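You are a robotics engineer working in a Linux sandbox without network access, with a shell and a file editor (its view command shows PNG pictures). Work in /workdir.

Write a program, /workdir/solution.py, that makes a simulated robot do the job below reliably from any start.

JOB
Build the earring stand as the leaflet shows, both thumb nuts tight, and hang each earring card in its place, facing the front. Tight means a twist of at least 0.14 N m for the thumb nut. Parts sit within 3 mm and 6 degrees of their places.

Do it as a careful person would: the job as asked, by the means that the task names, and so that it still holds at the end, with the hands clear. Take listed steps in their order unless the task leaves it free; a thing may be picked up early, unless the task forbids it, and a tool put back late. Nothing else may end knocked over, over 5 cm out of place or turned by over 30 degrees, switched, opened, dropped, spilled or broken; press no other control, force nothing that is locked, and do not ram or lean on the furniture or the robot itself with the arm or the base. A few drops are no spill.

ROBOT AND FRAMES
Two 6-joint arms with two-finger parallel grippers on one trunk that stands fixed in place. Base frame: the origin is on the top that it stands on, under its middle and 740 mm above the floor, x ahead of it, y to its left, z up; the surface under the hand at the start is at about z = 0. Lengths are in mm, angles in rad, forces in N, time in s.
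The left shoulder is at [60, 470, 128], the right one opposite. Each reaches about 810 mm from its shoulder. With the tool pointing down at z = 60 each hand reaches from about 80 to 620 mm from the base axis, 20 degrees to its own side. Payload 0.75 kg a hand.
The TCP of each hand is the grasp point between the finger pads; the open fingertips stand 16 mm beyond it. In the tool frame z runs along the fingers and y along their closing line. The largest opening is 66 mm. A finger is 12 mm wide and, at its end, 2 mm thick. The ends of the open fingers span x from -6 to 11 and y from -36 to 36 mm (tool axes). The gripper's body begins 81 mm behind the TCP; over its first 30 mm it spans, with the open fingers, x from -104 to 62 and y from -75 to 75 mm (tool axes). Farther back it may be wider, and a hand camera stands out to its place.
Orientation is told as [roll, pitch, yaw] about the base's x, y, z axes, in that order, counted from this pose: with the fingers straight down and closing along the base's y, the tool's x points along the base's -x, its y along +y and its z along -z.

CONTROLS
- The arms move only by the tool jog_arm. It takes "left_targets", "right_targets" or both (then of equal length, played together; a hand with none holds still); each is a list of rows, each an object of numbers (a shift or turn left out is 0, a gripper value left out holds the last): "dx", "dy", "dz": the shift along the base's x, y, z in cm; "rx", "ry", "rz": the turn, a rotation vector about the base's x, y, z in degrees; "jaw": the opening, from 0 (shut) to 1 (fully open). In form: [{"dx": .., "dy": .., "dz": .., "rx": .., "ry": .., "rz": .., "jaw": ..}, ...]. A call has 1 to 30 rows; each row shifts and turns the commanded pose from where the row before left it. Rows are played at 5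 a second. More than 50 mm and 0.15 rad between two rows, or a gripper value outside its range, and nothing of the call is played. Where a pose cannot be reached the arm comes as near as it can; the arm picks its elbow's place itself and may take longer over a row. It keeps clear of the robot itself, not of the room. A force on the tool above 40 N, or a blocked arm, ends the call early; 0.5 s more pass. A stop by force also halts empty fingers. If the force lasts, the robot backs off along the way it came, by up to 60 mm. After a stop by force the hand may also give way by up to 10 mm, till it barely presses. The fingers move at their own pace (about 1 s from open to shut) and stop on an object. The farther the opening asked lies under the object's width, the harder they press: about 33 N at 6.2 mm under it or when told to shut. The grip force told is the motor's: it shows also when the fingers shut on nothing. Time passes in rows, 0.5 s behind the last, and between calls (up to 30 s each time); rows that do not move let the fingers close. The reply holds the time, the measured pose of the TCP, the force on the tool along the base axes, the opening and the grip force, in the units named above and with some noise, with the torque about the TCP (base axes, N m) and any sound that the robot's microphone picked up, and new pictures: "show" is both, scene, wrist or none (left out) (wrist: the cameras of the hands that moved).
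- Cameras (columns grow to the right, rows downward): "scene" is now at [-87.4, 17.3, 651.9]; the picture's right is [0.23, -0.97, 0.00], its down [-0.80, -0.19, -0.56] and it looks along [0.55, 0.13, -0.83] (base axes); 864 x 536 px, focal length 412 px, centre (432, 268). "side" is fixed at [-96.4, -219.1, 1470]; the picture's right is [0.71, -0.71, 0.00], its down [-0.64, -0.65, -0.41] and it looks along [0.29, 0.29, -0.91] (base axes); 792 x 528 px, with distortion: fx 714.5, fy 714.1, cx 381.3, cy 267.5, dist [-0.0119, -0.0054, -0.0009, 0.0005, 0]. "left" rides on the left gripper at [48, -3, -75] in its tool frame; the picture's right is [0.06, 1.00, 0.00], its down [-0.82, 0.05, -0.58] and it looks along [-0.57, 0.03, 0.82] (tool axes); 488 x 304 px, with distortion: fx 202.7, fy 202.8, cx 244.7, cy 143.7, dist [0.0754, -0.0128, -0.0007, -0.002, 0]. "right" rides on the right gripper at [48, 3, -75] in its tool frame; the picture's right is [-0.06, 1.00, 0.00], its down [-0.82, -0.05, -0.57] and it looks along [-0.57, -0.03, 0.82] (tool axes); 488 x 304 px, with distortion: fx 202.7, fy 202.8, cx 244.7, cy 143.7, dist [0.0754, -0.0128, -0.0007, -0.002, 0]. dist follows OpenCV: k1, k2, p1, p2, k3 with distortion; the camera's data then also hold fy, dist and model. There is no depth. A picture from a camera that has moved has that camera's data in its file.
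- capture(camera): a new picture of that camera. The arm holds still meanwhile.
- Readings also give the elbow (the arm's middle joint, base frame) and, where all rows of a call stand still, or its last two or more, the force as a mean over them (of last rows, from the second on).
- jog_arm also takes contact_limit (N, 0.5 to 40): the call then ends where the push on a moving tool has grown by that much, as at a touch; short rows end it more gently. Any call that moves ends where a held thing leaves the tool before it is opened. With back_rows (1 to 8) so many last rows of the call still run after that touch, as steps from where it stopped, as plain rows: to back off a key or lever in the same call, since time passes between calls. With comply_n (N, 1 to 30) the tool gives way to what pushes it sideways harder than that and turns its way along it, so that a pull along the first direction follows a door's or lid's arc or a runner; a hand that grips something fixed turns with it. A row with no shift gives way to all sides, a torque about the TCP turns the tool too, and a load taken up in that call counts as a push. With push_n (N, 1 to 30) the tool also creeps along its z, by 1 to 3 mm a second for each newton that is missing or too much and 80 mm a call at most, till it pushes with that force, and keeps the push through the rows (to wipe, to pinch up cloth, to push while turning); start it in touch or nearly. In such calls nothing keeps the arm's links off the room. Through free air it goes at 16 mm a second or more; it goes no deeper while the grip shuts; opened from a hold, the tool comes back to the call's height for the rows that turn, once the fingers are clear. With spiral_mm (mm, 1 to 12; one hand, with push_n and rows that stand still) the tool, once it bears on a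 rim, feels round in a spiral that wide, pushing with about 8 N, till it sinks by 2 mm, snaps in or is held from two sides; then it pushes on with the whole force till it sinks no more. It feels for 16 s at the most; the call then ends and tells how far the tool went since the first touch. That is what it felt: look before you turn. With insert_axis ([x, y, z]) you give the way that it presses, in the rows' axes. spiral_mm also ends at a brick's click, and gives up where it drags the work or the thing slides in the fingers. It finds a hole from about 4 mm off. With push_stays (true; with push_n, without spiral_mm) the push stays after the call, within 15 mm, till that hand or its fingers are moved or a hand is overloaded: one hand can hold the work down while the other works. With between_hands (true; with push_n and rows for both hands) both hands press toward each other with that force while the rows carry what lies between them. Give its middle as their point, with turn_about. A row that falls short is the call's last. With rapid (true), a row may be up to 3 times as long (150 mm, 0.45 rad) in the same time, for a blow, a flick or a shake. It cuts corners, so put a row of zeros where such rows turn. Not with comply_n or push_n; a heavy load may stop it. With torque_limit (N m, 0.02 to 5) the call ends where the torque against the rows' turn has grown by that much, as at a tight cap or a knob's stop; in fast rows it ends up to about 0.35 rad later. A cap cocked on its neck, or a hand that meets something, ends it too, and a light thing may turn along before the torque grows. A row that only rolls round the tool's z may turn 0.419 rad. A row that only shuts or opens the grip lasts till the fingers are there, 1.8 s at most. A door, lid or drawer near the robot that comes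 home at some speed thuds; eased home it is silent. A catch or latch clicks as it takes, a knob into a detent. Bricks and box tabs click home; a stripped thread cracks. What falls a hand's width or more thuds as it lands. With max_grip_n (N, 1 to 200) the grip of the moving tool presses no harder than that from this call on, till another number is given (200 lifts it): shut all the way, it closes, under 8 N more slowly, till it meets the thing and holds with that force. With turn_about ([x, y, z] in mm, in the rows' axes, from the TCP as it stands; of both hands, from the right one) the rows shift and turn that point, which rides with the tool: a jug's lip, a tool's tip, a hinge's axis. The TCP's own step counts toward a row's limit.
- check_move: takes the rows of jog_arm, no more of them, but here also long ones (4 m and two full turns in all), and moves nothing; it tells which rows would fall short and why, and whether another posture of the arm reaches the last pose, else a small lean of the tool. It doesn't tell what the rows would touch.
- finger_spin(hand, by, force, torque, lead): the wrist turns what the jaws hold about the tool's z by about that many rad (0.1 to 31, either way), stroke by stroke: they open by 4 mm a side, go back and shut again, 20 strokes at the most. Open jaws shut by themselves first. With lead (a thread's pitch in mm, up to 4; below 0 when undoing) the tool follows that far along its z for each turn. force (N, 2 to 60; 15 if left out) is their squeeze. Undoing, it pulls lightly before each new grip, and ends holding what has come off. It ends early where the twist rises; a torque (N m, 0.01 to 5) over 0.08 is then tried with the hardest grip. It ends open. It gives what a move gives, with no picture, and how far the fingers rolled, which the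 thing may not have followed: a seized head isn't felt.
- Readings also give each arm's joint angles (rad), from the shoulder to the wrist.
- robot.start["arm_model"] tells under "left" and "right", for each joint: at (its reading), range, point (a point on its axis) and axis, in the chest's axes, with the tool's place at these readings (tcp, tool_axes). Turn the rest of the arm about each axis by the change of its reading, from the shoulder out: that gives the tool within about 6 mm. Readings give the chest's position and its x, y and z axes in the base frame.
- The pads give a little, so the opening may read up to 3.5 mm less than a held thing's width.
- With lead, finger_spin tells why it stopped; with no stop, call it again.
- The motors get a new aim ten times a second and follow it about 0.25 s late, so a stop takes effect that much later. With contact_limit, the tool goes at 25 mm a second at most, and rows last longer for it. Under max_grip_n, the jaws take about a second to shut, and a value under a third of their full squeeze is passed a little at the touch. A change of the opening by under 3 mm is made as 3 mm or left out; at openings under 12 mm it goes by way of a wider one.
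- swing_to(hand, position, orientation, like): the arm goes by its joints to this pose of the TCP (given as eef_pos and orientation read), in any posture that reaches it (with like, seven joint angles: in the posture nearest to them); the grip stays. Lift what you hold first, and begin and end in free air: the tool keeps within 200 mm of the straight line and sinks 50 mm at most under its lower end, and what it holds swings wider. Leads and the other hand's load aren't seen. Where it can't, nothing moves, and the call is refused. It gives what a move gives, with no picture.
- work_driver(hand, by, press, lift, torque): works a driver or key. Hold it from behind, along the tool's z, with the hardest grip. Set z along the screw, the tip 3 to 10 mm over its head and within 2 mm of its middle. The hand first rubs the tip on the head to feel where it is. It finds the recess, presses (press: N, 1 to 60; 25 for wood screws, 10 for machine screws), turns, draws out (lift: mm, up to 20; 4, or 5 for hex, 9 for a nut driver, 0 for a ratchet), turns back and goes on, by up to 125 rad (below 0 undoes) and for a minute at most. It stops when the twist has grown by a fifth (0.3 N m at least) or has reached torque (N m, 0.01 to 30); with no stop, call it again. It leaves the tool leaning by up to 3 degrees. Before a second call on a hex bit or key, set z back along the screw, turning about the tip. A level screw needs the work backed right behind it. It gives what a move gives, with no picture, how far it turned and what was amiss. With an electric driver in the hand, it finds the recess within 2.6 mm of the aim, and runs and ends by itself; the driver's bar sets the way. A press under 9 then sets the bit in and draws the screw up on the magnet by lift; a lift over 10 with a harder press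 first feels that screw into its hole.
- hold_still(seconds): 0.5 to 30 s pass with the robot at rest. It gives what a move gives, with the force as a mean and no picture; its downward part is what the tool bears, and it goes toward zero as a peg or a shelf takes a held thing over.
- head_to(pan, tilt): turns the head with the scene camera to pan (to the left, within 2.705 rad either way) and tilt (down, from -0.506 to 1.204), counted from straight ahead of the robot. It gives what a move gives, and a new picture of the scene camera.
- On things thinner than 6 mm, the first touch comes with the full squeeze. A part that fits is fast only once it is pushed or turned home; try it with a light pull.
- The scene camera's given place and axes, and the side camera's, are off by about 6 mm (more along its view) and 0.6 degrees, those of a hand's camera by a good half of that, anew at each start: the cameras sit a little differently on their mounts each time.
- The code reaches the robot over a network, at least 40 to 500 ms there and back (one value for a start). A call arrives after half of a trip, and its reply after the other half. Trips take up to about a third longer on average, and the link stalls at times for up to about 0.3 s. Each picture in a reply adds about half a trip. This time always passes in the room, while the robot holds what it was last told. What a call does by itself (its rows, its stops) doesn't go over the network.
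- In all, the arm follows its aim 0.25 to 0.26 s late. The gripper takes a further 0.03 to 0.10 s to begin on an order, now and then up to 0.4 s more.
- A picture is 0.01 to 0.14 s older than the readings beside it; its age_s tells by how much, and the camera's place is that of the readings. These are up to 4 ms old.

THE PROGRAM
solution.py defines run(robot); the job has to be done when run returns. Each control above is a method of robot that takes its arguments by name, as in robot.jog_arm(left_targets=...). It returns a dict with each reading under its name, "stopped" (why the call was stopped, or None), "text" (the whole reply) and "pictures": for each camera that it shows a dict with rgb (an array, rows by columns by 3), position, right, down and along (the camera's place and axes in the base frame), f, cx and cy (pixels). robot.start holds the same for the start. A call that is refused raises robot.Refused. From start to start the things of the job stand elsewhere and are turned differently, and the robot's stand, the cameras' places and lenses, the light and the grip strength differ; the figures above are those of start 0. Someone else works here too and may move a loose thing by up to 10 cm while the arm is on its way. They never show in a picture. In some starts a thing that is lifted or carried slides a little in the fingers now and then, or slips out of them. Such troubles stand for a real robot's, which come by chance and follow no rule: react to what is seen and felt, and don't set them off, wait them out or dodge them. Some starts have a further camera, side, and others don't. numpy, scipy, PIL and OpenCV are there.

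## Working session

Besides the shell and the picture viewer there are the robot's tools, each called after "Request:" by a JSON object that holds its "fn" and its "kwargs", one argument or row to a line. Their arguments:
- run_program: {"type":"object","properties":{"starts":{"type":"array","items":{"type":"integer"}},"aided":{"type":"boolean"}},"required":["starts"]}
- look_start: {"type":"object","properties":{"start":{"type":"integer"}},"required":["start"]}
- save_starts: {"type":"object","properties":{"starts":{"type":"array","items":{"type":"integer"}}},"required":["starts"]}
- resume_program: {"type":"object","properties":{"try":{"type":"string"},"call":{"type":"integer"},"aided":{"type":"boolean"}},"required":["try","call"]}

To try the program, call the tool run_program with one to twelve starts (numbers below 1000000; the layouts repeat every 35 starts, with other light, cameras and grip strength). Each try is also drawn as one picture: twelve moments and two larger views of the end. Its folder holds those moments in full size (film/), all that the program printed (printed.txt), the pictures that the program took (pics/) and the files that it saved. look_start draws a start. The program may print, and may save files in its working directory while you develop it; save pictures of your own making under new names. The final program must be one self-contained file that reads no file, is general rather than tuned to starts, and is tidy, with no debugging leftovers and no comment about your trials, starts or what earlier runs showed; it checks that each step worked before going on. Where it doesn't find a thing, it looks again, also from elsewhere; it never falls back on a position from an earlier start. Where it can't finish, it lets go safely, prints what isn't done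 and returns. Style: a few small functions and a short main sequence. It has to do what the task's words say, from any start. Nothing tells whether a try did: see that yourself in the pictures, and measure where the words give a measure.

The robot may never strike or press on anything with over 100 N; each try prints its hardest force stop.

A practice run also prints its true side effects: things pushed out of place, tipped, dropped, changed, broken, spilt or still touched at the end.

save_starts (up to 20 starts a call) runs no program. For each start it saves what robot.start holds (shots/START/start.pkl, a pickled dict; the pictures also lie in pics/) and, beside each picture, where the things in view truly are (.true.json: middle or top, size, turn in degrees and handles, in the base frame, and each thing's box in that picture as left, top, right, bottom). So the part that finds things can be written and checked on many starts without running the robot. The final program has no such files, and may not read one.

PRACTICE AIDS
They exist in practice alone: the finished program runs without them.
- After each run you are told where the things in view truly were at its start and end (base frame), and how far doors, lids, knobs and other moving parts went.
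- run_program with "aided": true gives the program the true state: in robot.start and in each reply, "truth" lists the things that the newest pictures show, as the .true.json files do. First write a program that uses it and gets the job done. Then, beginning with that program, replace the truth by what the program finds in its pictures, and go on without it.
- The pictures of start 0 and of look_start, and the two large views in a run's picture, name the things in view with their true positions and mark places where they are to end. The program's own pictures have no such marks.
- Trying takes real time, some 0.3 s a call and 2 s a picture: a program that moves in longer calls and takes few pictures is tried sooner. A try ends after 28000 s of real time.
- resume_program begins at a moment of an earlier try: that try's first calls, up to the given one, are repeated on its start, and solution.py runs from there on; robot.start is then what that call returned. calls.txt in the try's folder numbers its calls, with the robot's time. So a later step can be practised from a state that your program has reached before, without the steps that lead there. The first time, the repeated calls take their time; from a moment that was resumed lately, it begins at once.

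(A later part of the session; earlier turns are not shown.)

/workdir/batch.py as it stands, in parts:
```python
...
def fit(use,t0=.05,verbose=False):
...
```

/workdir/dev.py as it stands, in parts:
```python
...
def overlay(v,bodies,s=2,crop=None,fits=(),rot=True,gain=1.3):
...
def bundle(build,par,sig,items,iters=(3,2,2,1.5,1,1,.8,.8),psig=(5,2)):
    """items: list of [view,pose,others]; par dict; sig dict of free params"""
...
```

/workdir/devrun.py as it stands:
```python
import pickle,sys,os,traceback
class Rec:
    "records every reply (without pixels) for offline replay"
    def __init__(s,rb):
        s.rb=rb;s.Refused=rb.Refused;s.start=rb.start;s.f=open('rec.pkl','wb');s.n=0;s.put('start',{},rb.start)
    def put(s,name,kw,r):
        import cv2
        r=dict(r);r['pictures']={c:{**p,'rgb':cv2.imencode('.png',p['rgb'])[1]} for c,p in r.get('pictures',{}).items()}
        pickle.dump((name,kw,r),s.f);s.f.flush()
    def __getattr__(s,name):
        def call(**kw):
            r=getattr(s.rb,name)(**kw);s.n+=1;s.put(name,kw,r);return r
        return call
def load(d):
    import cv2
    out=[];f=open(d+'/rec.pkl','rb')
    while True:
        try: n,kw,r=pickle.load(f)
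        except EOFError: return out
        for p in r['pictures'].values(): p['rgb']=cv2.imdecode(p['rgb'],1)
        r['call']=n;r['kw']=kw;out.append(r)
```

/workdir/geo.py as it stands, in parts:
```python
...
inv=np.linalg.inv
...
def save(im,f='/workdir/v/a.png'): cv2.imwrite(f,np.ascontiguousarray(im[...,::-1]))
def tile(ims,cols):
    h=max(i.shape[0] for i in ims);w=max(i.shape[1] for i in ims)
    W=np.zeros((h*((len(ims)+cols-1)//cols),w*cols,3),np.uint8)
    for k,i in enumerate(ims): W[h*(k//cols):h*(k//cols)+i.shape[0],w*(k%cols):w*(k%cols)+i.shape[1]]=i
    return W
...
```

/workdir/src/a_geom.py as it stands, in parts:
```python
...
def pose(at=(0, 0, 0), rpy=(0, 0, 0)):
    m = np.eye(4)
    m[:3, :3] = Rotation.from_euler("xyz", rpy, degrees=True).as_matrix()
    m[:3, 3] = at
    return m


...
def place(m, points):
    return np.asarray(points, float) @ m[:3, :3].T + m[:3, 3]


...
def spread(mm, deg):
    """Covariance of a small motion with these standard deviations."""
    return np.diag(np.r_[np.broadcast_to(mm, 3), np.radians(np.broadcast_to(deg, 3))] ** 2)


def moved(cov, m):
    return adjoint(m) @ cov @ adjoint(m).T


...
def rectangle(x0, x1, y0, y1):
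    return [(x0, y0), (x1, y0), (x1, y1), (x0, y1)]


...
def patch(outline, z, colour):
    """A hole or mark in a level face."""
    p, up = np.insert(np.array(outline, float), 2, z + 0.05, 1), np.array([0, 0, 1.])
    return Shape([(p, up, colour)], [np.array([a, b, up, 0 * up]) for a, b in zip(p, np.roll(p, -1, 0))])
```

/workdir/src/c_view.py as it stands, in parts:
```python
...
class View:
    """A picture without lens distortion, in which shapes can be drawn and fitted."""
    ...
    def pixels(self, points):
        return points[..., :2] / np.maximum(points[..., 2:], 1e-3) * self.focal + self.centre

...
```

```bash
cd /workdir && python3 -c "
from batch import *
fit(dict(k=1,b=1,s=0,l=0,g=0),verbose=True)
" ; python3 -c "
import json
for t in json.load(open('/workdir/shots/0/pics/000_scene.true.json'))['things']: print(t)
"
```

```text
{'k': 1, 'b': 1, 's': 0, 'l': 0, 'g': 0} 0.05 cost 1192 mad [1.77 1.37 2.8  0.44 0.71 0.2 ]
  off [ 1.53 -2.38  0.42 -0.28 -3.59  2.84] k [-0.    0.24  0.19  1.12 -0.14  0.15] b [-0.   -0.    0.    0.02  0.04  0.19] 
  mount [ 0.49 -1.59  0.54] [ 0.14  0.18 -0.3 ] s [-0.  0.  0. -0.  0. -0.] z -0.0 g [-0. -0.  0. -0. -0. -0.]
006 2 stand [-0.31  1.36  1.87 -0.44  0.1  -0.21] [ 4.95  3.45  0.1   0.09 -0.  ]
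006 2 rack [ 1.94 -2.98 -3.69  0.25  0.74  0.27] [ 4.95  3.45  0.1   0.09 -0.  ]
006 4 stand [ 0.12  0.22  1.41 -0.09 -0.04 -0.01] [ 5.4   3.2   0.2  -0.1  -0.01]
006 4 rack [-3.18 -1.46 -2.61 -0.19 -0.48 -0.42] [ 5.4   3.2   0.2  -0.1  -0.01]
006 6 stand [ 1.35  0.27  2.13 -0.08  0.49 -0.03] [ 4.81  3.37 -0.14  0.07  0.01]
006 8 stand [-0.62  2.37 15.29  1.08  0.47  0.18] [ 3.5   3.45  0.01  0.05 -0.  ]
006 8 rack [ 2.58  0.97 -0.29 -0.29  0.78  0.11] [ 3.5   3.45  0.01  0.05 -0.  ]
006 10 rack [ 2.14  2.56 -1.46 -0.6   0.93 -0.03] [ 3.59  3.24 -0.01  0.02  0.  ]
006 12 rack [ 1.61  2.3  -2.14 -0.59  0.81 -0.  ] [ 3.78  3.01 -0.01  0.01  0.  ]
008 2 stand [ 0.1  -0.26  1.72 -0.05  0.22  0.01] [ 4.93  3.45  0.1   0.09 -0.  ]
008 2 tray [ 0.87 -0.56 -2.71 -0.3  -0.22 -0.22] [ 4.93  3.45  0.1   0.09 -0.  ]
008 4 stand [ 0.61  0.18  1.53 -0.06  0.12 -0.03] [ 5.4   3.21  0.2  -0.1  -0.01]
008 6 stand [ 1.22  1.63  2.14 -0.29  0.7  -0.18] [ 4.86  3.37 -0.14  0.07  0.01]
008 6 tray [ 1.74 -1.48 -3.14 -0.05  0.31 -0.06] [ 4.86  3.37 -0.14  0.07  0.01]
008 8 tray [-0.91 -0.32  0.5   0.05 -0.21  0.05] [ 6.91  3.7   0.09  0.3  -0.01]
008 10 tray [-0.89  1.11  2.14 -0.52 -0.41 -0.06] [ 7.54  3.59 -0.32  0.18  0.01]
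008 12 tray [-0.77  1.28  1.81 -0.46 -0.4   0.09] [ 7.83  3.54  0.4   0.12 -0.02]
008 14 stand [-1.91  0.25  5.42 -0.56 -0.11 -0.19] [ 6.81  3.31  0.39  0.05 -0.02]
008 14 tray [ 0.21  0.33  0.49 -0.09 -0.22 -0.01] [ 6.81  3.31  0.39  0.05 -0.02]
008 16 tray [ 1.56 -0.37 -1.43 -0.1   0.08 -0.06] [ 5.44  3.04 -0.   -0.61 -0.01]
008 20 tray [ 1.56 -0.17 -2.51  0.18 -0.04  0.13] [ 5.32  2.79 -0.03 -0.63 -0.06]
008 23 tray [ 0.7  -1.78 -1.81 -0.12  0.33 -0.01] [ 6.56  3.22 -0.01  0.2  -0.  ]
008 25 stand [-5.71 -1.14  2.88 -0.09 -0.14 -0.14] [ 5.86  2.61  0.46 -0.34 -0.02]
008 25 tray [-2.97 -1.03 -1.32  0.28 -0.11  0.22] [ 5.86  2.61  0.46 -0.34 -0.02]
008 36 tray [-2.92 -0.16 -1.22  0.34 -0.41 -0.01] [ 3.63  3.61  0.45  0.15 -0.01]
008 38 tray [ 2.18  1.64  0.45 -0.07  0.47 -0.1 ] [ 2.89  3.8  -0.23  0.39  0.  ]
008 40 tray [-1.64  1.25  0.15 -0.65 -0.32 -0.01] [ 7.89  3.46 -0.11  0.06  0.01]
008 43 tray [-0.52  0.49 -0.   -0.47 -0.29 -0.05] [ 7.91  3.42 -0.1   0.06  0.01]
008 45 tray [-0.24  0.4   0.08 -0.56 -0.36  0.01] [ 7.93  3.39 -0.1   0.07  0.  ]
012 2 stand [ 0.57 -0.91  1.75  0.1   0.31  0.12] [ 4.95  3.45  0.1   0.09 -0.  ]
012 4 stand [-0.14  0.06  1.22 -0.06 -0.11  0.09] [ 5.42  3.2   0.2  -0.1  -0.01]
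012 6 stand [ 1.07  1.19  2.05 -0.17  0.64 -0.08] [ 4.81  3.37 -0.14  0.08  0.01]
012 9 stand [ 0.51  1.22  1.8  -0.34  0.34  0.03] [ 5.85  3.2  -0.   -0.05 -0.01]
012 11 stand [ 0.46  1.1   1.68 -0.45  0.28 -0.04] [ 5.85  3.2  -0.   -0.04 -0.01]
012 13 stand [ 0.33  1.12  1.87 -0.36  0.21  0.12] [ 5.86  3.2  -0.   -0.05 -0.01]
010 2 tray [ 0.34 -0.81 -2.26 -0.16 -0.33 -0.16] [ 4.93  3.45  0.1   0.09 -0.  ]
010 6 tray [ 2.08 -1.08 -2.9  -0.21  0.1  -0.12] [ 4.84  3.37 -0.14  0.07  0.01]
010 8 tray [-2.16  3.    0.61 -0.77 -0.58 -0.08] [ 8.15  3.43  0.17  0.08 -0.01]
010 10 tray [-0.59  2.32  1.87 -0.84 -0.47  0.02] [ 8.42  3.5   0.15  0.1  -0.01]
010 12 tray [ 0.42  1.8   1.89 -0.74 -0.28  0.12] [ 8.47  3.45  0.15  0.1  -0.01]
010 19 tray2 [-2.55  0.47  2.72  0.32 -1.49  0.32] [ 7.2   3.43 -0.12  0.05  0.01]
010 21 tray2 [-0.64  0.98  1.03  0.01 -1.07  0.43] [ 7.26  3.32 -0.11  0.06  0.01]
010 24 tray2 [-0.82  1.07  0.42 -0.04 -1.07  0.49] [ 7.24  3.3  -0.1   0.07  0.01]
010 28 tray2 [-0.68  0.71  1.11  0.09 -1.18  0.33] [ 7.25  3.32 -0.1   0.06  0.01]
010 32 tray2 [-5.3   1.14  5.05 -0.01 -1.94  0.15] [ 7.15  3.48 -0.1   0.07  0.01]
010 41 tray2 [-2.7  -0.06 -3.54 -0.18 -1.08  0.19] [ 6.17  3.38 -0.07  0.08  0.01]
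010 43 tray2 [-1.44 -0.17 -3.57 -0.42 -0.82  0.19] [ 6.26  3.24 -0.06  0.09  0.01]
010 46 tray2 [-0.86 -0.41 -3.63 -0.4  -0.67  0.27] [ 6.29  3.2  -0.06  0.08  0.01]
010 50 tray2 [-0.98 -0.24 -3.6  -0.36 -0.84  0.25] [ 6.29  3.22 -0.07  0.07  0.01]
010 52 tray2 [-1.54 -0.57 -3.32 -0.19 -0.97  0.21] [ 6.25  3.27 -0.08  0.08  0.01]
010 54 tray2 [-5.24 -1.08 -4.98  0.13 -1.55  0.11] [ 6.12  3.47 -0.08  0.08  0.01]
010 59 tray2 [-3.01 -0.12 -1.39 -0.02 -1.53  0.23] [ 6.55  3.41 -0.08  0.08  0.01]
010 61 tray2 [-1.31 -0.26 -1.44 -0.03 -1.26  0.29] [ 6.68  3.28 -0.08  0.07  0.01]
010 64 tray2 [-0.87 -0.16 -1.41  0.01 -1.19  0.37] [ 6.71  3.24 -0.09  0.07  0.01]
010 68 tray2 [-1.37  0.09 -1.24 -0.01 -1.31  0.29] [ 6.73  3.26 -0.09  0.07  0.01]
010 70 tray2 [-2.05  0.19 -1.03 -0.11 -1.44  0.37] [ 6.66  3.33 -0.09  0.08  0.01]
010 72 tray2 [-2.18 -0.86 -0.42  0.42 -0.65  0.05] [ 6.57  3.47 -0.09  0.08  0.01]
010 90 tray2 [-6.62  3.85  6.74 -0.19 -2.22  0.28] [ 8.08  3.44 -0.09  0.08  0.01]
010 95 tray2 [-3.39  0.73 -3.46 -0.49 -1.39 -0.17] [ 7.16  3.46 -0.06  0.09  0.  ]
010 97 tray2 [-1.64  0.45 -2.55 -0.64 -0.89 -0.34] [ 7.2   3.37 -0.07  0.09  0.01]
010 100 tray2 [-1.18 -0.21 -2.55 -0.64 -0.74 -0.34] [ 7.19  3.34 -0.06  0.09  0.01]
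010 104 tray2 [-1.33 -0.7  -3.58  0.32 -0.96  0.11] [ 7.2   3.34 -0.06  0.08  0.01]
010 106 tray2 [-1.34 -0.66 -3.23  0.09 -1.02  0.04] [ 7.2   3.38 -0.06  0.08  0.01]
010 108 tray2 [-3.76 -0.38 -3.9   0.1  -1.14 -0.25] [ 7.14  3.49 -0.07  0.08  0.01]
010 117 tray2 [-3.54  0.87 -2.82 -0.49 -1.5   0.1 ] [ 8.04  3.5  -0.05  0.09  0.  ]
010 119 tray2 [-1.96  0.25 -2.66  0.4  -1.36 -0.1 ] [ 8.1   3.47 -0.06  0.09  0.01]
010 122 tray2 [-1.68  0.6  -2.08 -0.1  -1.35 -0.2 ] [ 8.14  3.45 -0.07  0.09  0.01]
010 126 tray2 [-0.99  0.54 -2.89 -0.43 -1.29 -0.21] [ 8.14  3.46 -0.07  0.09  0.01]
010 128 tray2 [-1.86  0.45 -3.21 -0.37 -1.47 -0.17] [ 8.12  3.48 -0.07  0.09  0.01]
010 130 tray2 [-5.84  2.64 -3.69 -0.77 -1.72 -0.1 ] [ 8.11  3.44 -0.07  0.1   0.01]
010 135 tray2 [-3.12  0.49 -1.48 -0.44 -1.52 -0.  ] [ 7.47  3.47 -0.08  0.08  0.01]
010 137 tray2 [-1.35  0.06 -0.86 -0.3  -1.17 -0.14] [ 7.6   3.4  -0.08  0.08  0.01]
010 140 tray2 [-0.55 -0.19 -0.74 -0.12 -0.75 -0.4 ] [ 7.59  3.36 -0.08  0.07  0.01]
010 144 tray2 [-0.1  -0.07 -0.49 -0.25 -0.25 -0.58] [ 7.62  3.39 -0.08  0.08  0.01]
010 146 tray2 [ 0.08  0.24 -0.29 -0.2  -0.13 -0.28] [ 7.61  3.42 -0.08  0.08  0.01]
 0 stand [ 0.89  2.06  1.82 -0.56  0.49 -0.31] [ 4.5   3.5   0.1   0.09 -0.  ]
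 1 stand [ 0.16 -0.31  1.34 -0.12  0.39  0.05] [ 5.19  3.29 -0.01 -0.02 -0.  ]
 2 stand [ 0.34  1.39  1.57 -0.58  0.32  0.07] [ 6.08  3.04 -0.07 -0.12 -0.  ]
 3 stand [ 0.16  1.33 -0.64  0.31  0.03 -0.12] [ 3.8   2.89  0.07  0.11 -0.  ]
 4 stand [ 1.1   2.86  0.77 -0.52 -0.15  0.03] [ 6.15  2.99 -0.01 -0.03 -0.  ]
 6 stand [-0.67 -0.08  0.25 -0.11 -0.05 -0.02] [ 5.9   3.11  0.1   0.07 -0.  ]
 7 stand [-2.49  3.41  3.6  -2.11 -0.4  -0.22] [ 6.78  3.41  0.12  0.06 -0.  ]
 10 stand [-1.72  2.98  3.48 -0.86 -0.05 -0.17] [ 6.65  3.47  0.12  0.06 -0.  ]
 11 stand [ 3.58  3.68  0.71 -0.71  1.08  0.15] [ 4.17  3.09  0.13 -0.07 -0.  ]
 12 stand [ 1.37  3.26  0.78 -0.59  0.22  0.42] [ 5.27  2.81  0.05 -0.26 -0.05]
 14 stand [0.69 1.93 6.89 0.39 0.59 0.17] [3.16 3.54 0.03 0.13 0.  ]
 16 stand [ 3.75  2.52  5.34  0.04  1.2  -0.07] [ 2.56  3.53  0.04  0.13 -0.  ]
 18 stand [  7.97  -2.27 -11.63  -2.53   1.18  -0.28] [ 0.2   3.62 -0.06  0.29  0.  ]
 19 stand [1.44 1.35 6.66 0.21 0.85 0.17] [ 2.53  3.52  0.04  0.13 -0.  ]
 22 stand [ 1.19  4.14  1.54 -0.99  0.49 -0.24] [ 4.34  3.49  0.11  0.08 -0.  ]
 8 stand [0.79 0.44 1.89 0.04 0.36 0.23] [ 6.23  3.34 -0.01 -0.03 -0.  ]
 9 stand [-0.2  -1.26  1.81  0.35  0.32  0.13] [ 4.23  3.48  0.19  0.14 -0.  ]
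 10 stand [-0.92 -1.33  1.49  0.61  0.15 -0.03] [ 3.53  3.34  0.33  0.1  -0.  ]
 11 stand [ 1.    0.4   2.07 -0.2   0.37 -0.06] [ 5.08  3.31  0.2  -0.03 -0.  ]
 12 stand [-0.95  1.1   1.69 -0.31 -0.34 -0.15] [ 4.94  3.25  0.08 -0.07 -0.  ]
 13 stand [-1.57  2.01  2.19 -0.54 -0.38  0.18] [ 6.77  3.09  0.21 -0.29 -0.  ]
 14 stand [ 0.65 -0.55  2.   -0.03  0.22  0.03] [ 5.18  3.35  0.2  -0.03 -0.  ]
 15 stand [-0.42  1.93  1.94 -0.62  0.16 -0.19] [ 5.25  3.46  0.06  0.06 -0.  ]
 16 stand [ 0.7  -0.33  2.18  0.15  0.63 -0.05] [ 4.52  3.49 -0.02  0.19  0.  ]
 17 stand [ 0.27 -0.13  2.02  0.17  0.53  0.02] [ 5.37  3.39 -0.07  0.05  0.  ]
 18 stand [ 1.22 -0.71  1.79  0.34  0.69 -0.16] [ 5.22  3.3  -0.15 -0.03  0.  ]
 19 stand [-0.49 -0.93  1.61  0.38 -0.08  0.02] [ 4.93  3.24 -0.06 -0.09  0.  ]
 20 stand [ 0.66  1.05  2.24 -0.22  0.22 -0.07] [ 5.45  3.25 -0.28 -0.13  0.  ]
 21 stand [ 2.85  2.1   2.56 -0.25  0.84 -0.15] [ 3.91  3.47 -0.28  0.09  0.  ]
 22 stand [ 0.95  1.94  2.07 -0.44  0.55 -0.23] [ 5.23  3.48 -0.01  0.08  0.  ]
 24 stand [ 3.12  9.13  3.67 -0.23  0.48 -0.16] [ 3.64  3.33 -0.19 -0.06  0.  ]
 35 stand [-0.5   1.45  3.4  -0.87  0.03  0.12] [ 6.08  3.27  0.08 -0.14 -0.  ]
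{'name': 'earring stand base', 'centre': [346.0, 212.0, 18.0], 'size': [208.0, 180.0, 35.0], 'yaw': -90.0, 'tilt': 0, 'foot_top_z': [0.0, 35.0], 'box': [320, 211, 451, 309]}
{'name': 'stepped side', 'centre': [361.0, 518.0, 84.0], 'size': [22.0, 170.0, 156.0], 'yaw': -87.0, 'tilt': 0, 'foot_top_z': [6.0, 162.0], 'box': [221, 142, 253, 254]}
{'name': 'stepped side', 'centre': [363.0, 478.0, 84.0], 'size': [22.0, 170.0, 156.0], 'yaw': -87.0, 'tilt': 0, 'foot_top_z': [6.0, 162.0], 'box': [241, 137, 282, 257]}
{'name': 'card rail', 'centre': [360.0, 364.0, 32.0], 'size': [196.0, 3.0, 20.0], 'yaw': 3.0, 'tilt': 0, 'foot_top_z': [22.0, 42.0], 'box': [295, 190, 333, 273]}
{'name': 'card rail', 'centre': [359.0, 390.0, 32.0], 'size': [196.0, 3.0, 20.0], 'yaw': 3.0, 'tilt': 0, 'foot_top_z': [22.0, 42.0], 'box': [282, 189, 321, 270]}
{'name': 'card rail', 'centre': [358.0, 416.0, 32.0], 'size': [196.0, 3.0, 20.0], 'yaw': 3.0, 'tilt': 0, 'foot_top_z': [22.0, 42.0], 'box': [268, 187, 310, 268]}
{'name': 'stall sign', 'centre': [357.0, 441.0, 45.0], 'size': [196.0, 3.0, 46.0], 'yaw': 3.0, 'tilt': 0, 'foot_top_z': [22.0, 68.0], 'box': [250, 176, 298, 266]}
{'name': 'earring card', 'centre': [436.0, 3.0, 31.0], 'size': [36.0, 12.0, 50.0], 'yaw': -93.0, 'tilt': 2, 'foot_top_z': [6.0, 56.0], 'box': [493, 220, 515, 240]}
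{'name': 'earring card', 'centre': [383.0, 62.0, 31.0], 'size': [36.0, 12.0, 50.0], 'yaw': -93.0, 'tilt': 2, 'foot_top_z': [6.0, 56.0], 'box': [459, 236, 480, 256]}
{'name': 'earring card', 'centre': [489.0, -56.0, 31.0], 'size': [36.0, 12.0, 50.0], 'yaw': -93.0, 'tilt': 2, 'foot_top_z': [6.0, 56.0], 'box': [525, 205, 548, 225]}
{'name': 'earring card', 'centre': [378.0, -50.0, 31.0], 'size': [36.0, 12.0, 50.0], 'yaw': -93.0, 'tilt': 2, 'foot_top_z': [6.0, 56.0], 'box': [517, 249, 541, 269]}
{'name': 'earring card', 'centre': [439.0, 59.0, 31.0], 'size': [36.0, 12.0, 50.0], 'yaw': -93.0, 'tilt': 2, 'foot_top_z': [6.0, 56.0], 'box': [466, 214, 486, 234]}
{'name': 'earring card', 'centre': [492.0, 0.0, 31.0], 'size': [36.0, 12.0, 50.0], 'yaw': -93.0, 'tilt': 2, 'foot_top_z': [6.0, 56.0], 'box': [498, 199, 520, 220]}
{'name': 'earring card', 'centre': [433.0, -53.0, 31.0], 'size': [36.0, 12.0, 50.0], 'yaw': -93.0, 'tilt': 2, 'foot_top_z': [6.0, 56.0], 'box': [521, 226, 545, 247]}
{'name': 'earring card', 'centre': [380.0, 6.0, 31.0], 'size': [36.0, 12.0, 50.0], 'yaw': -93.0, 'tilt': 2, 'foot_top_z': [6.0, 56.0], 'box': [487, 242, 510, 263]}
{'name': 'earring card', 'centre': [495.0, 56.0, 31.0], 'size': [36.0, 12.0, 50.0], 'yaw': -93.0, 'tilt': 2, 'foot_top_z': [6.0, 56.0], 'box': [472, 194, 492, 214]}
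```

```bash
cd /workdir && cat cal1.py cal2.py | head -70; cat > t1.py <<'E'
from dev import *
OBS=pickle.load(open('obs0.pkl','rb'))
L=pickle.load(open('runs/005_start0/log.pkl','rb'))
ims=[]
for o in OBS:
    if o[0]=='005': print(o[1],inv(o[4])[:3,3],np.degrees(np.arcsin(inv(o[4])[2,2])).round())
E
python3 t1.py
```

```text
from dev import *
L=pickle.load(open('runs/004_start0/log.pkl','rb'));L2=pickle.load(open('runs/005_start0/log.pkl','rb'))
B=pose((346,212,0),(0,0,-90))
def build(top=18,hx=104,hy=90,sx=85,sw=3.4,s0=24.6,s1=65.4,px=85,py=-70,pr=2.5,pz=35,bot=0,e=0):
    s=box(-hx-e,hx+e,-hy-e,hy+e,bot,top,WALNUT)
    for k in(-1,1): s+=patch(rectangle(k*sx-sw,k*sx+sw,s0,s1),top,HOLE)+plate(circle(k*px,py,pr),2,top,pz,STEEL)
    return s
items=[];rs=[]
for r in [L[i] for i in (0,1,2,3,6,7,10,11)]+L2[8:23]:
    v=View(r['pictures']['left']);Tl=tool(r)
    Bc=Tl@pose((0,0,0),(0,0,-3.3))@inv(Tl)@v.pose
    F=(fingers(r['left_grip_width']),inv(v.pose)@Tl)
    f=Fit(v,BASE,inv(Bc)@B,moved(spread(6,2.5),inv(B)@Tl),[F])
    items.append([v,f.pose,[F]]);rs.append(r)
par=bundle(build,dict(top=18,hx=104,hy=90,sx=85,sw=3.4,s0=24.6,s1=65.4,px=85,py=-70,pr=2.5,pz=35,bot=0,e=0),dict(bot=3,sx=1,sw=1,s0=1,s1=1,px=1,py=1,pr=1,pz=3,e=.3),items)
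pickle.dump([(r,it[1]) for r,it in zip(rs,items)],open('basefits.pkl','wb'))
sh=build(**par)
save(tile([overlay(items[i][0],[(sh,items[i][1])]+items[i][2],s=4,crop=c) for i,c in [(3,(140,150,300,280)),(4,(160,150,320,280)),(7,(100,200,260,304))]],3))
from dev import *
from scipy.optimize import least_squares
D=pickle.load(open('basefits.pkl','rb'))
st=pickle.load(open('shots/0/start.pkl','rb'));am=st['arm_model']['left']
J=[0,1,3,4,5,6]
def axes(r):
    M=pose(r['chest position']);out=[]
    for j in J:
        a=unit(np.array(am['axis'][j]));p=np.array(am['point'][j])
        out.append((place(M,p),M[:3,:3]@a))
        R=from_vec(np.r_[0,0,0,a*(r['left_joint angles'][j]-am['at'][j])]);R[:3,3]=p-R[:3,:3]@p;M=M@R
    t=np.eye(4);t[:3,:3]=np.array(am['tool_axes']).T;t[:3,3]=am['tcp']
    return out,M@t
def true_tool(r,dq):
    ax,_=axes(r);M=np.eye(4)
    for (p,a),d in zip(ax,dq):
        R=from_vec(np.r_[0,0,0,a*d]);R[:3,3]=p-R[:3,:3]@p;M=M@R
    return M@tool(r)
def grav(r):
    ax,t=axes(r);ms=[((ax[1][0]+ax[2][0])/2,0.8,1),((ax[2][0]+ax[4][0])/2,0.7,2),(place(t,(0,0,-120)),0.8,5)]
    return np.array([sum(np.cross(c-p,[0,0,-9.8e-3*m])@a for c,m,k in ms if j<=k) for j,(p,a) in enumerate(ax)])
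if __name__=='__main__':
    print([np.round(lgd(inv(axes(r)[1])@tool(r)),1).tolist() for r,m in D[:3]])
    for mode in (0,1,2):
        def res(x,full=False):
            B=pose((346+x[0],212+x[1],1),(0,0,-90+x[2]));out=[]
            for r,m in D:
                v=Cam(r['pictures']['left']);mount=inv(tool(r))@v.M
                g=grav(r)
                dq=x[3:9]+(mode>0)*x[15:21]*g+(mode>1)*x[21:27]*np.tanh(g/.03)
                Tt=true_tool(r,np.radians(dq))@from_vec(np.r_[x[9:12],np.radians(x[12:15])])
                e=lgd(inv(Tt)@B@inv(m)@inv(mount));out.append(e)
            if full: return np.array(out)
            return np.r_[(np.array(out)/[1,1,1,.3,.3,.15]).ravel(),x[:3]/.3,x[3:9]/3,x[9:12]/3,x[12:15]/.4,x[15:]/2]
        s=least_squares(res,np.zeros(27),loss='soft_l1');e=res(s.x,True)
        print(mode,'B',s.x[:3],'off',s.x[3:9],'mount',s.x[9:15],'\n  flex',s.x[15:21],'back',s.x[21:],'rms',e.std(0))
    for (r,m),ee in zip(D,e): print(ee,np.array(r['left_joint angles'])[J],grav(r)[1:5])
8 [ 15.07  -8.62 242.14] -68.0
9 [  16.72 -111.79  241.79] -43.0
10 [  16.81 -157.45  194.1 ] -29.0
11 [ 67.5  -60.75 232.3 ] -50.0
12 [ 49.97  -1.6  240.53] -61.0
13 [141.97  -1.47 209.26] -37.0
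14 [ 80.17 -64.09 256.96] -50.0
15 [ 12.07 -59.06 287.78] -58.0
16 [-42.68 -67.16 231.03] -47.0
17 [-37.12 -14.42 240.89] -58.0
18 [-37.66  33.9  235.02] -55.0
19 [  1.85  35.61 241.63] -61.0
20 [-93.96  79.75 240.7 ] -40.0
21 [-138.51   -8.97  258.11] -38.0
22 [-30.85 -48.2  309.23] -57.0
24 [-381.87    0.94  334.67] -50.0
35 [166.19 -46.67 278.9 ] -57.0
```

```bash
cd /workdir && cat > t1.py <<'E'
from dev import *
OBS=pickle.load(open('obs0.pkl','rb'))
L=pickle.load(open('runs/005_start0/log.pkl','rb'))
ims=[]
for o in OBS:
    if o[0]=='005' and o[1] in (10,13,20,21):
        v=View(L[o[1]]['pictures']['left']);ims.append(overlay(v,[(BASE,o[4])],s=2))
save(tile(ims,2))
E
python3 t1.py
```

```text
(no output)
```

View /workdir/v/a.png

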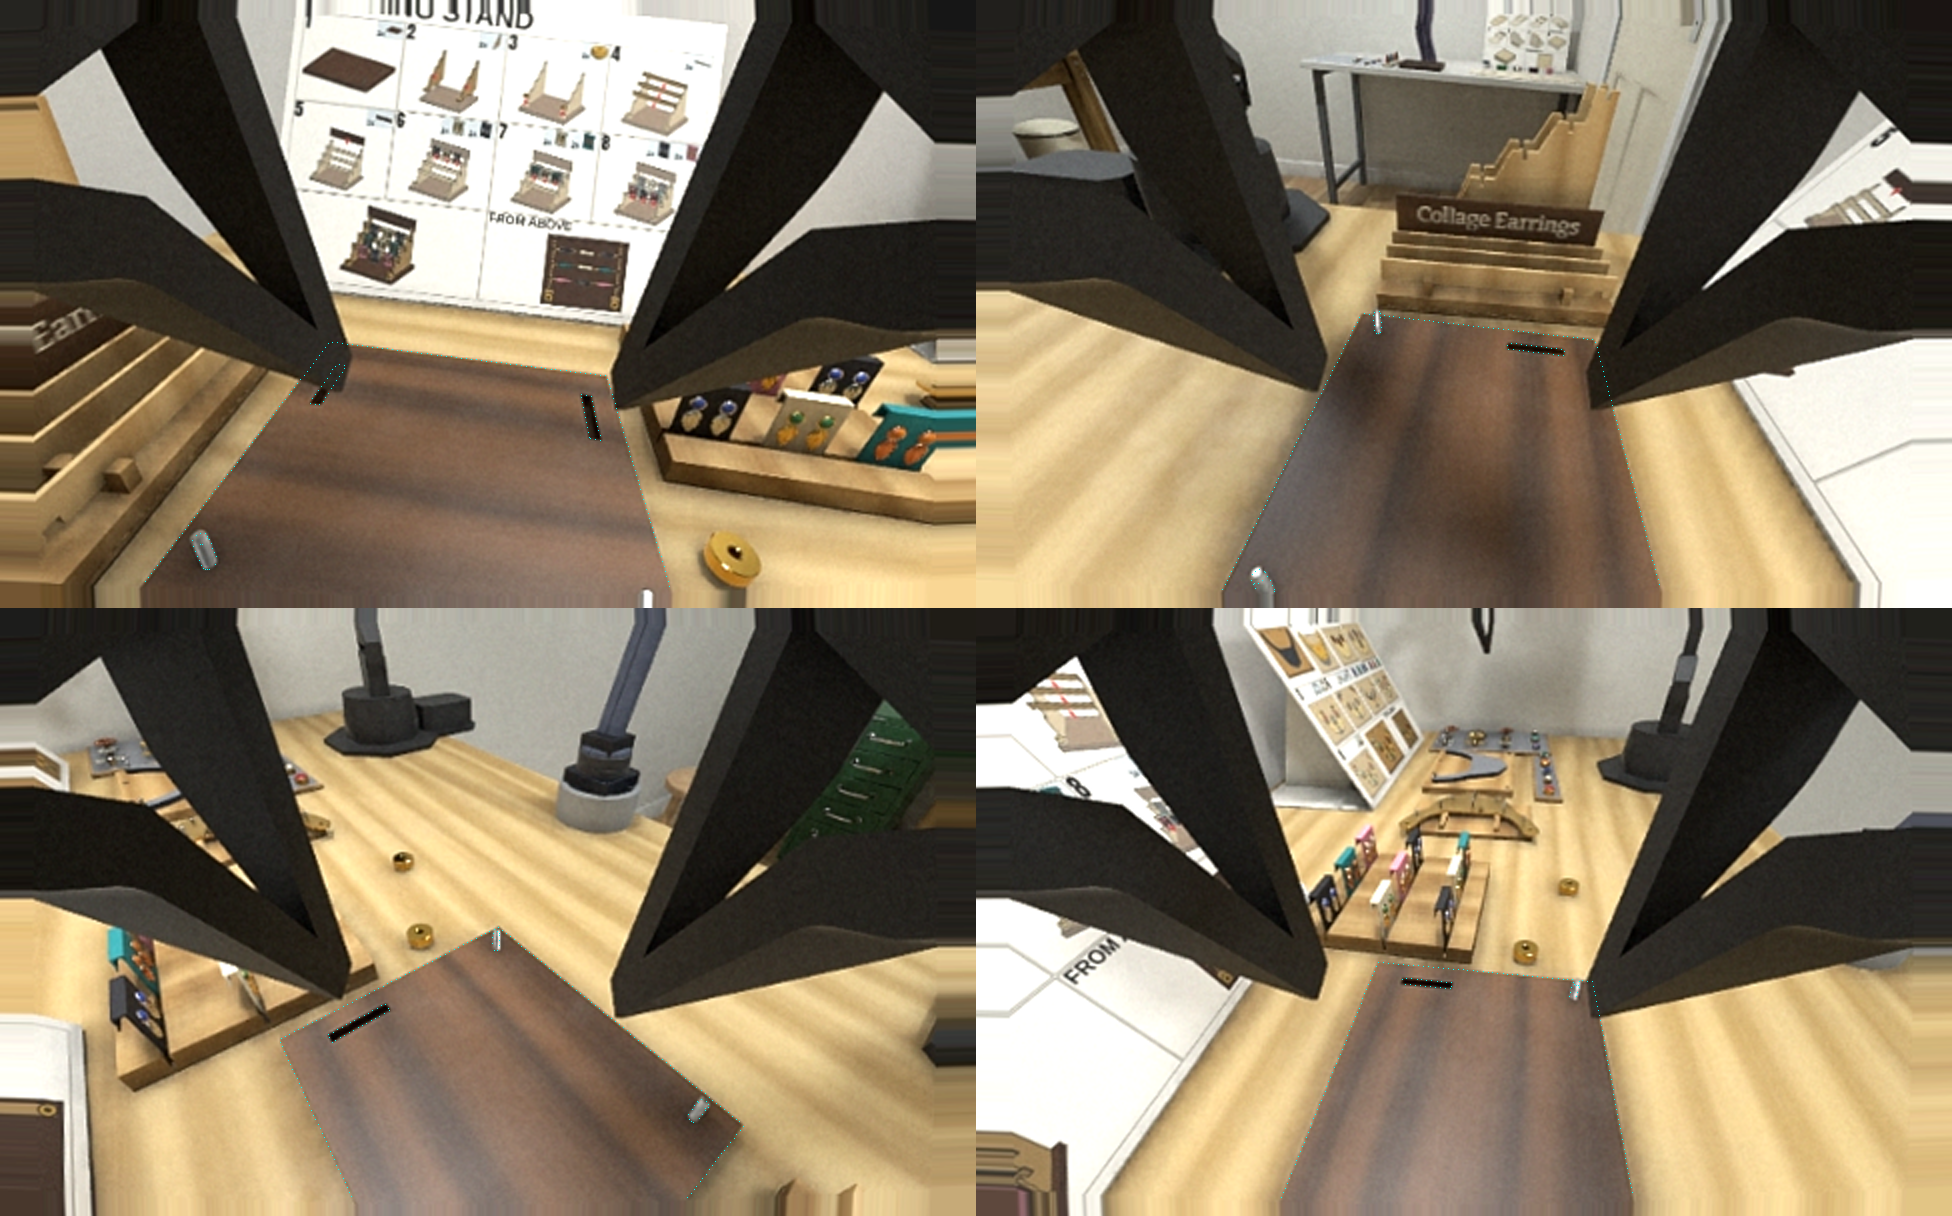

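```bash
cd /workdir && cat > t1.py <<'E'
from dev import *
from devrun import load
OBS=pickle.load(open('obs0.pkl','rb'))
LL={}
def pic(o):
    if o[0] not in LL: LL[o[0]]=pickle.load(open('runs/%s_start0/log.pkl'%o[0],'rb')) if len(o[0])==3 else load(o[0])
    return View(LL[o[0]][o[1]]['pictures']['left'])
ims=[]
for o in OBS:
    if o[2]!='stand': continue
    c=inv(o[4])[:3,3]
    v=pic(o)
    for x in (-85,85):
        p=place(o[4],(x,-72,27));u=v.pixels(p)
        el=np.degrees(np.arctan2(c[2]-27,norm(c[:2]-(x,-72))))
        if 15<u[0]<470 and 15<u[1]<288 and el<62 and p[2]<250:
            im=overlay(v,[(BASE,o[4])],s=8,rot=False,crop=(int(u[0])-15,int(u[1])-15,int(u[0])+15,int(u[1])+15))[::-1,::-1]
            ims.append(im)
print(len(ims))
save(tile(ims[:28],7))
E
python3 t1.py
```

```text
23
```

View /workdir/v/a.png

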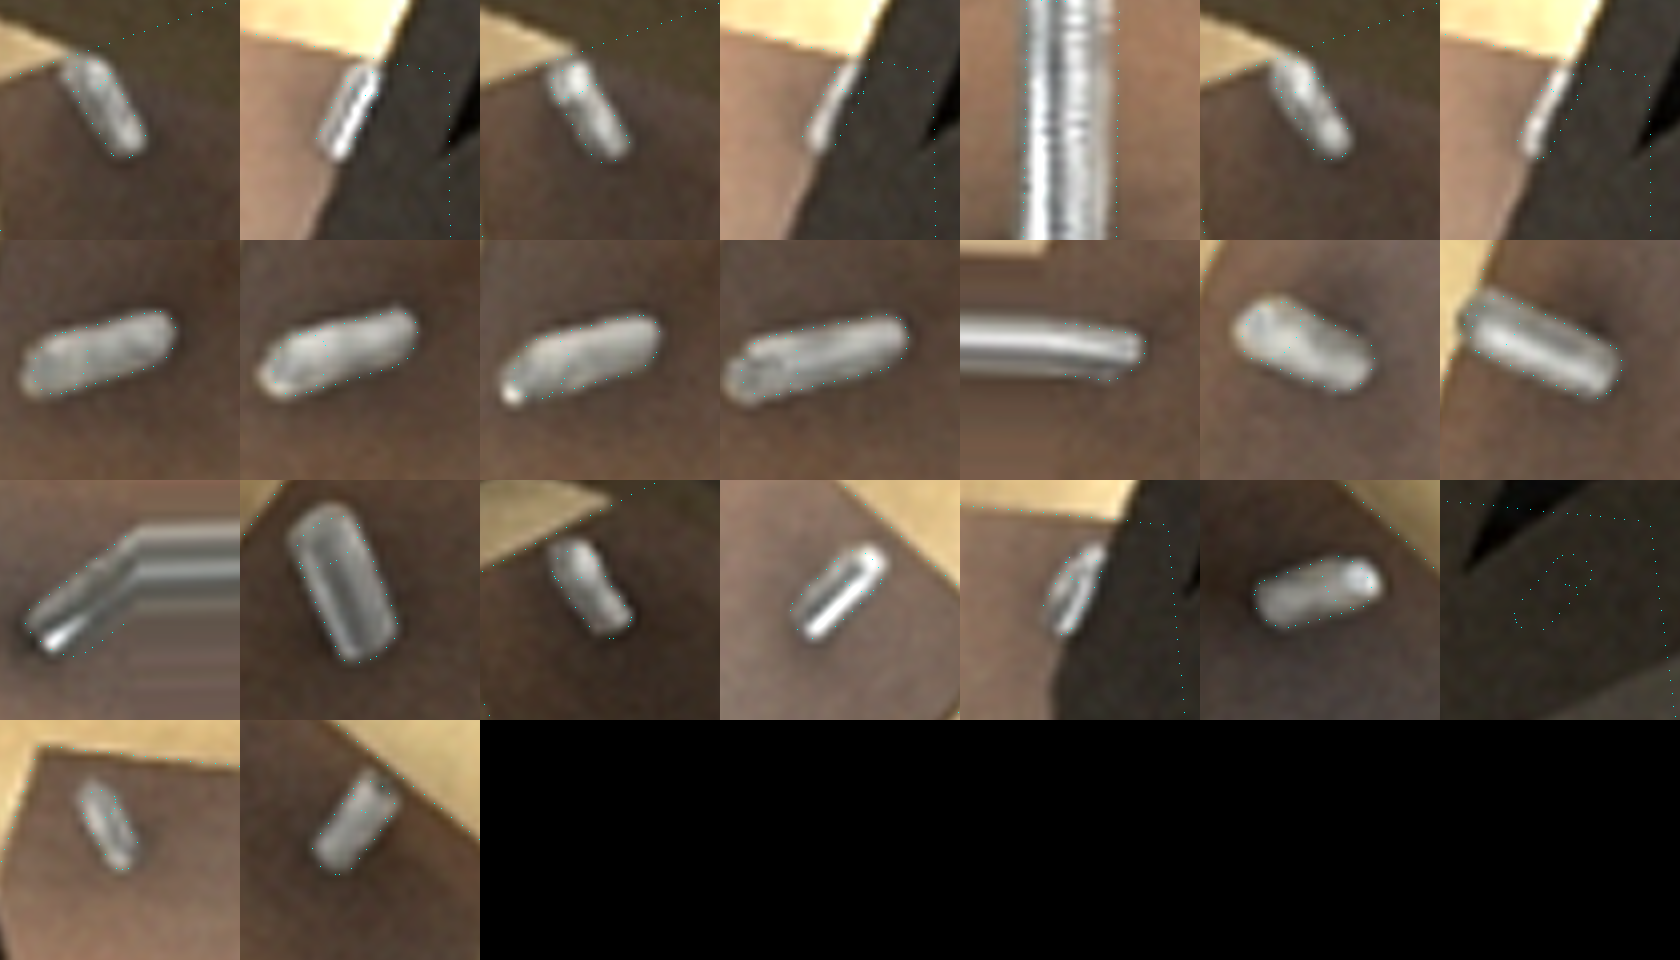

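```bash
cd /workdir && cat > t1.py <<'E'
from dev import *
import json
items=[]
def build(top=19,bot=0,e=0):
    s=box(-104-e,104+e,-90-e,90+e,bot,top,WALNUT)
    for k in(-1,1): s+=patch(rectangle(k*85-3.45,k*85+3.45,23.5,64.5),top,HOLE)
    return s
ims=[]
for s in range(0,35,2):
    st=pickle.load(open('shots/%d/start.pkl'%s,'rb'));t=json.load(open('shots/%d/pics/000_scene.true.json'%s))['things'][0]
    v=View(st['pictures']['scene']);B=pose(t['centre'][:2]+[0],(0,0,t['yaw']))
    f=Fit(v,build(top=17),inv(v.pose)@B,moved(spread(5,.6),inv(B)@v.pose))
    if f.share>.6: items.append([v,f.pose,[]])
par=bundle(build,dict(top=19,bot=2,e=0),dict(bot=5),[[a,b@pose((0,0,-2)),c] for a,b,c in items],psig=(5,.7))
for v,m,_ in items[:6]:
    u=v.pixels(m[:3,3]).astype(int);ims.append(overlay(v,[(build(top=17),m)],s=4,crop=(u[0]-80,u[1]-60,u[0]+80,u[1]+70)))
save(tile(ims,3))
E
python3 t1.py
```

```text
bot=4.76(0.13)
[(0.92, 0.32), (0.96, 0.23), (0.93, 0.31), (0.93, 0.26), (0.97, 0.17), (0.96, 0.16), (0.96, 0.18), (0.95, 0.26), (0.93, 0.19), (0.88, 0.3), (0.91, 0.28), (0.92, 0.33), (0.98, 0.13), (0.96, 0.22), (0.94, 0.27), (0.9, 0.34), (0.94, 0.3), (0.93, 0.29)]
```

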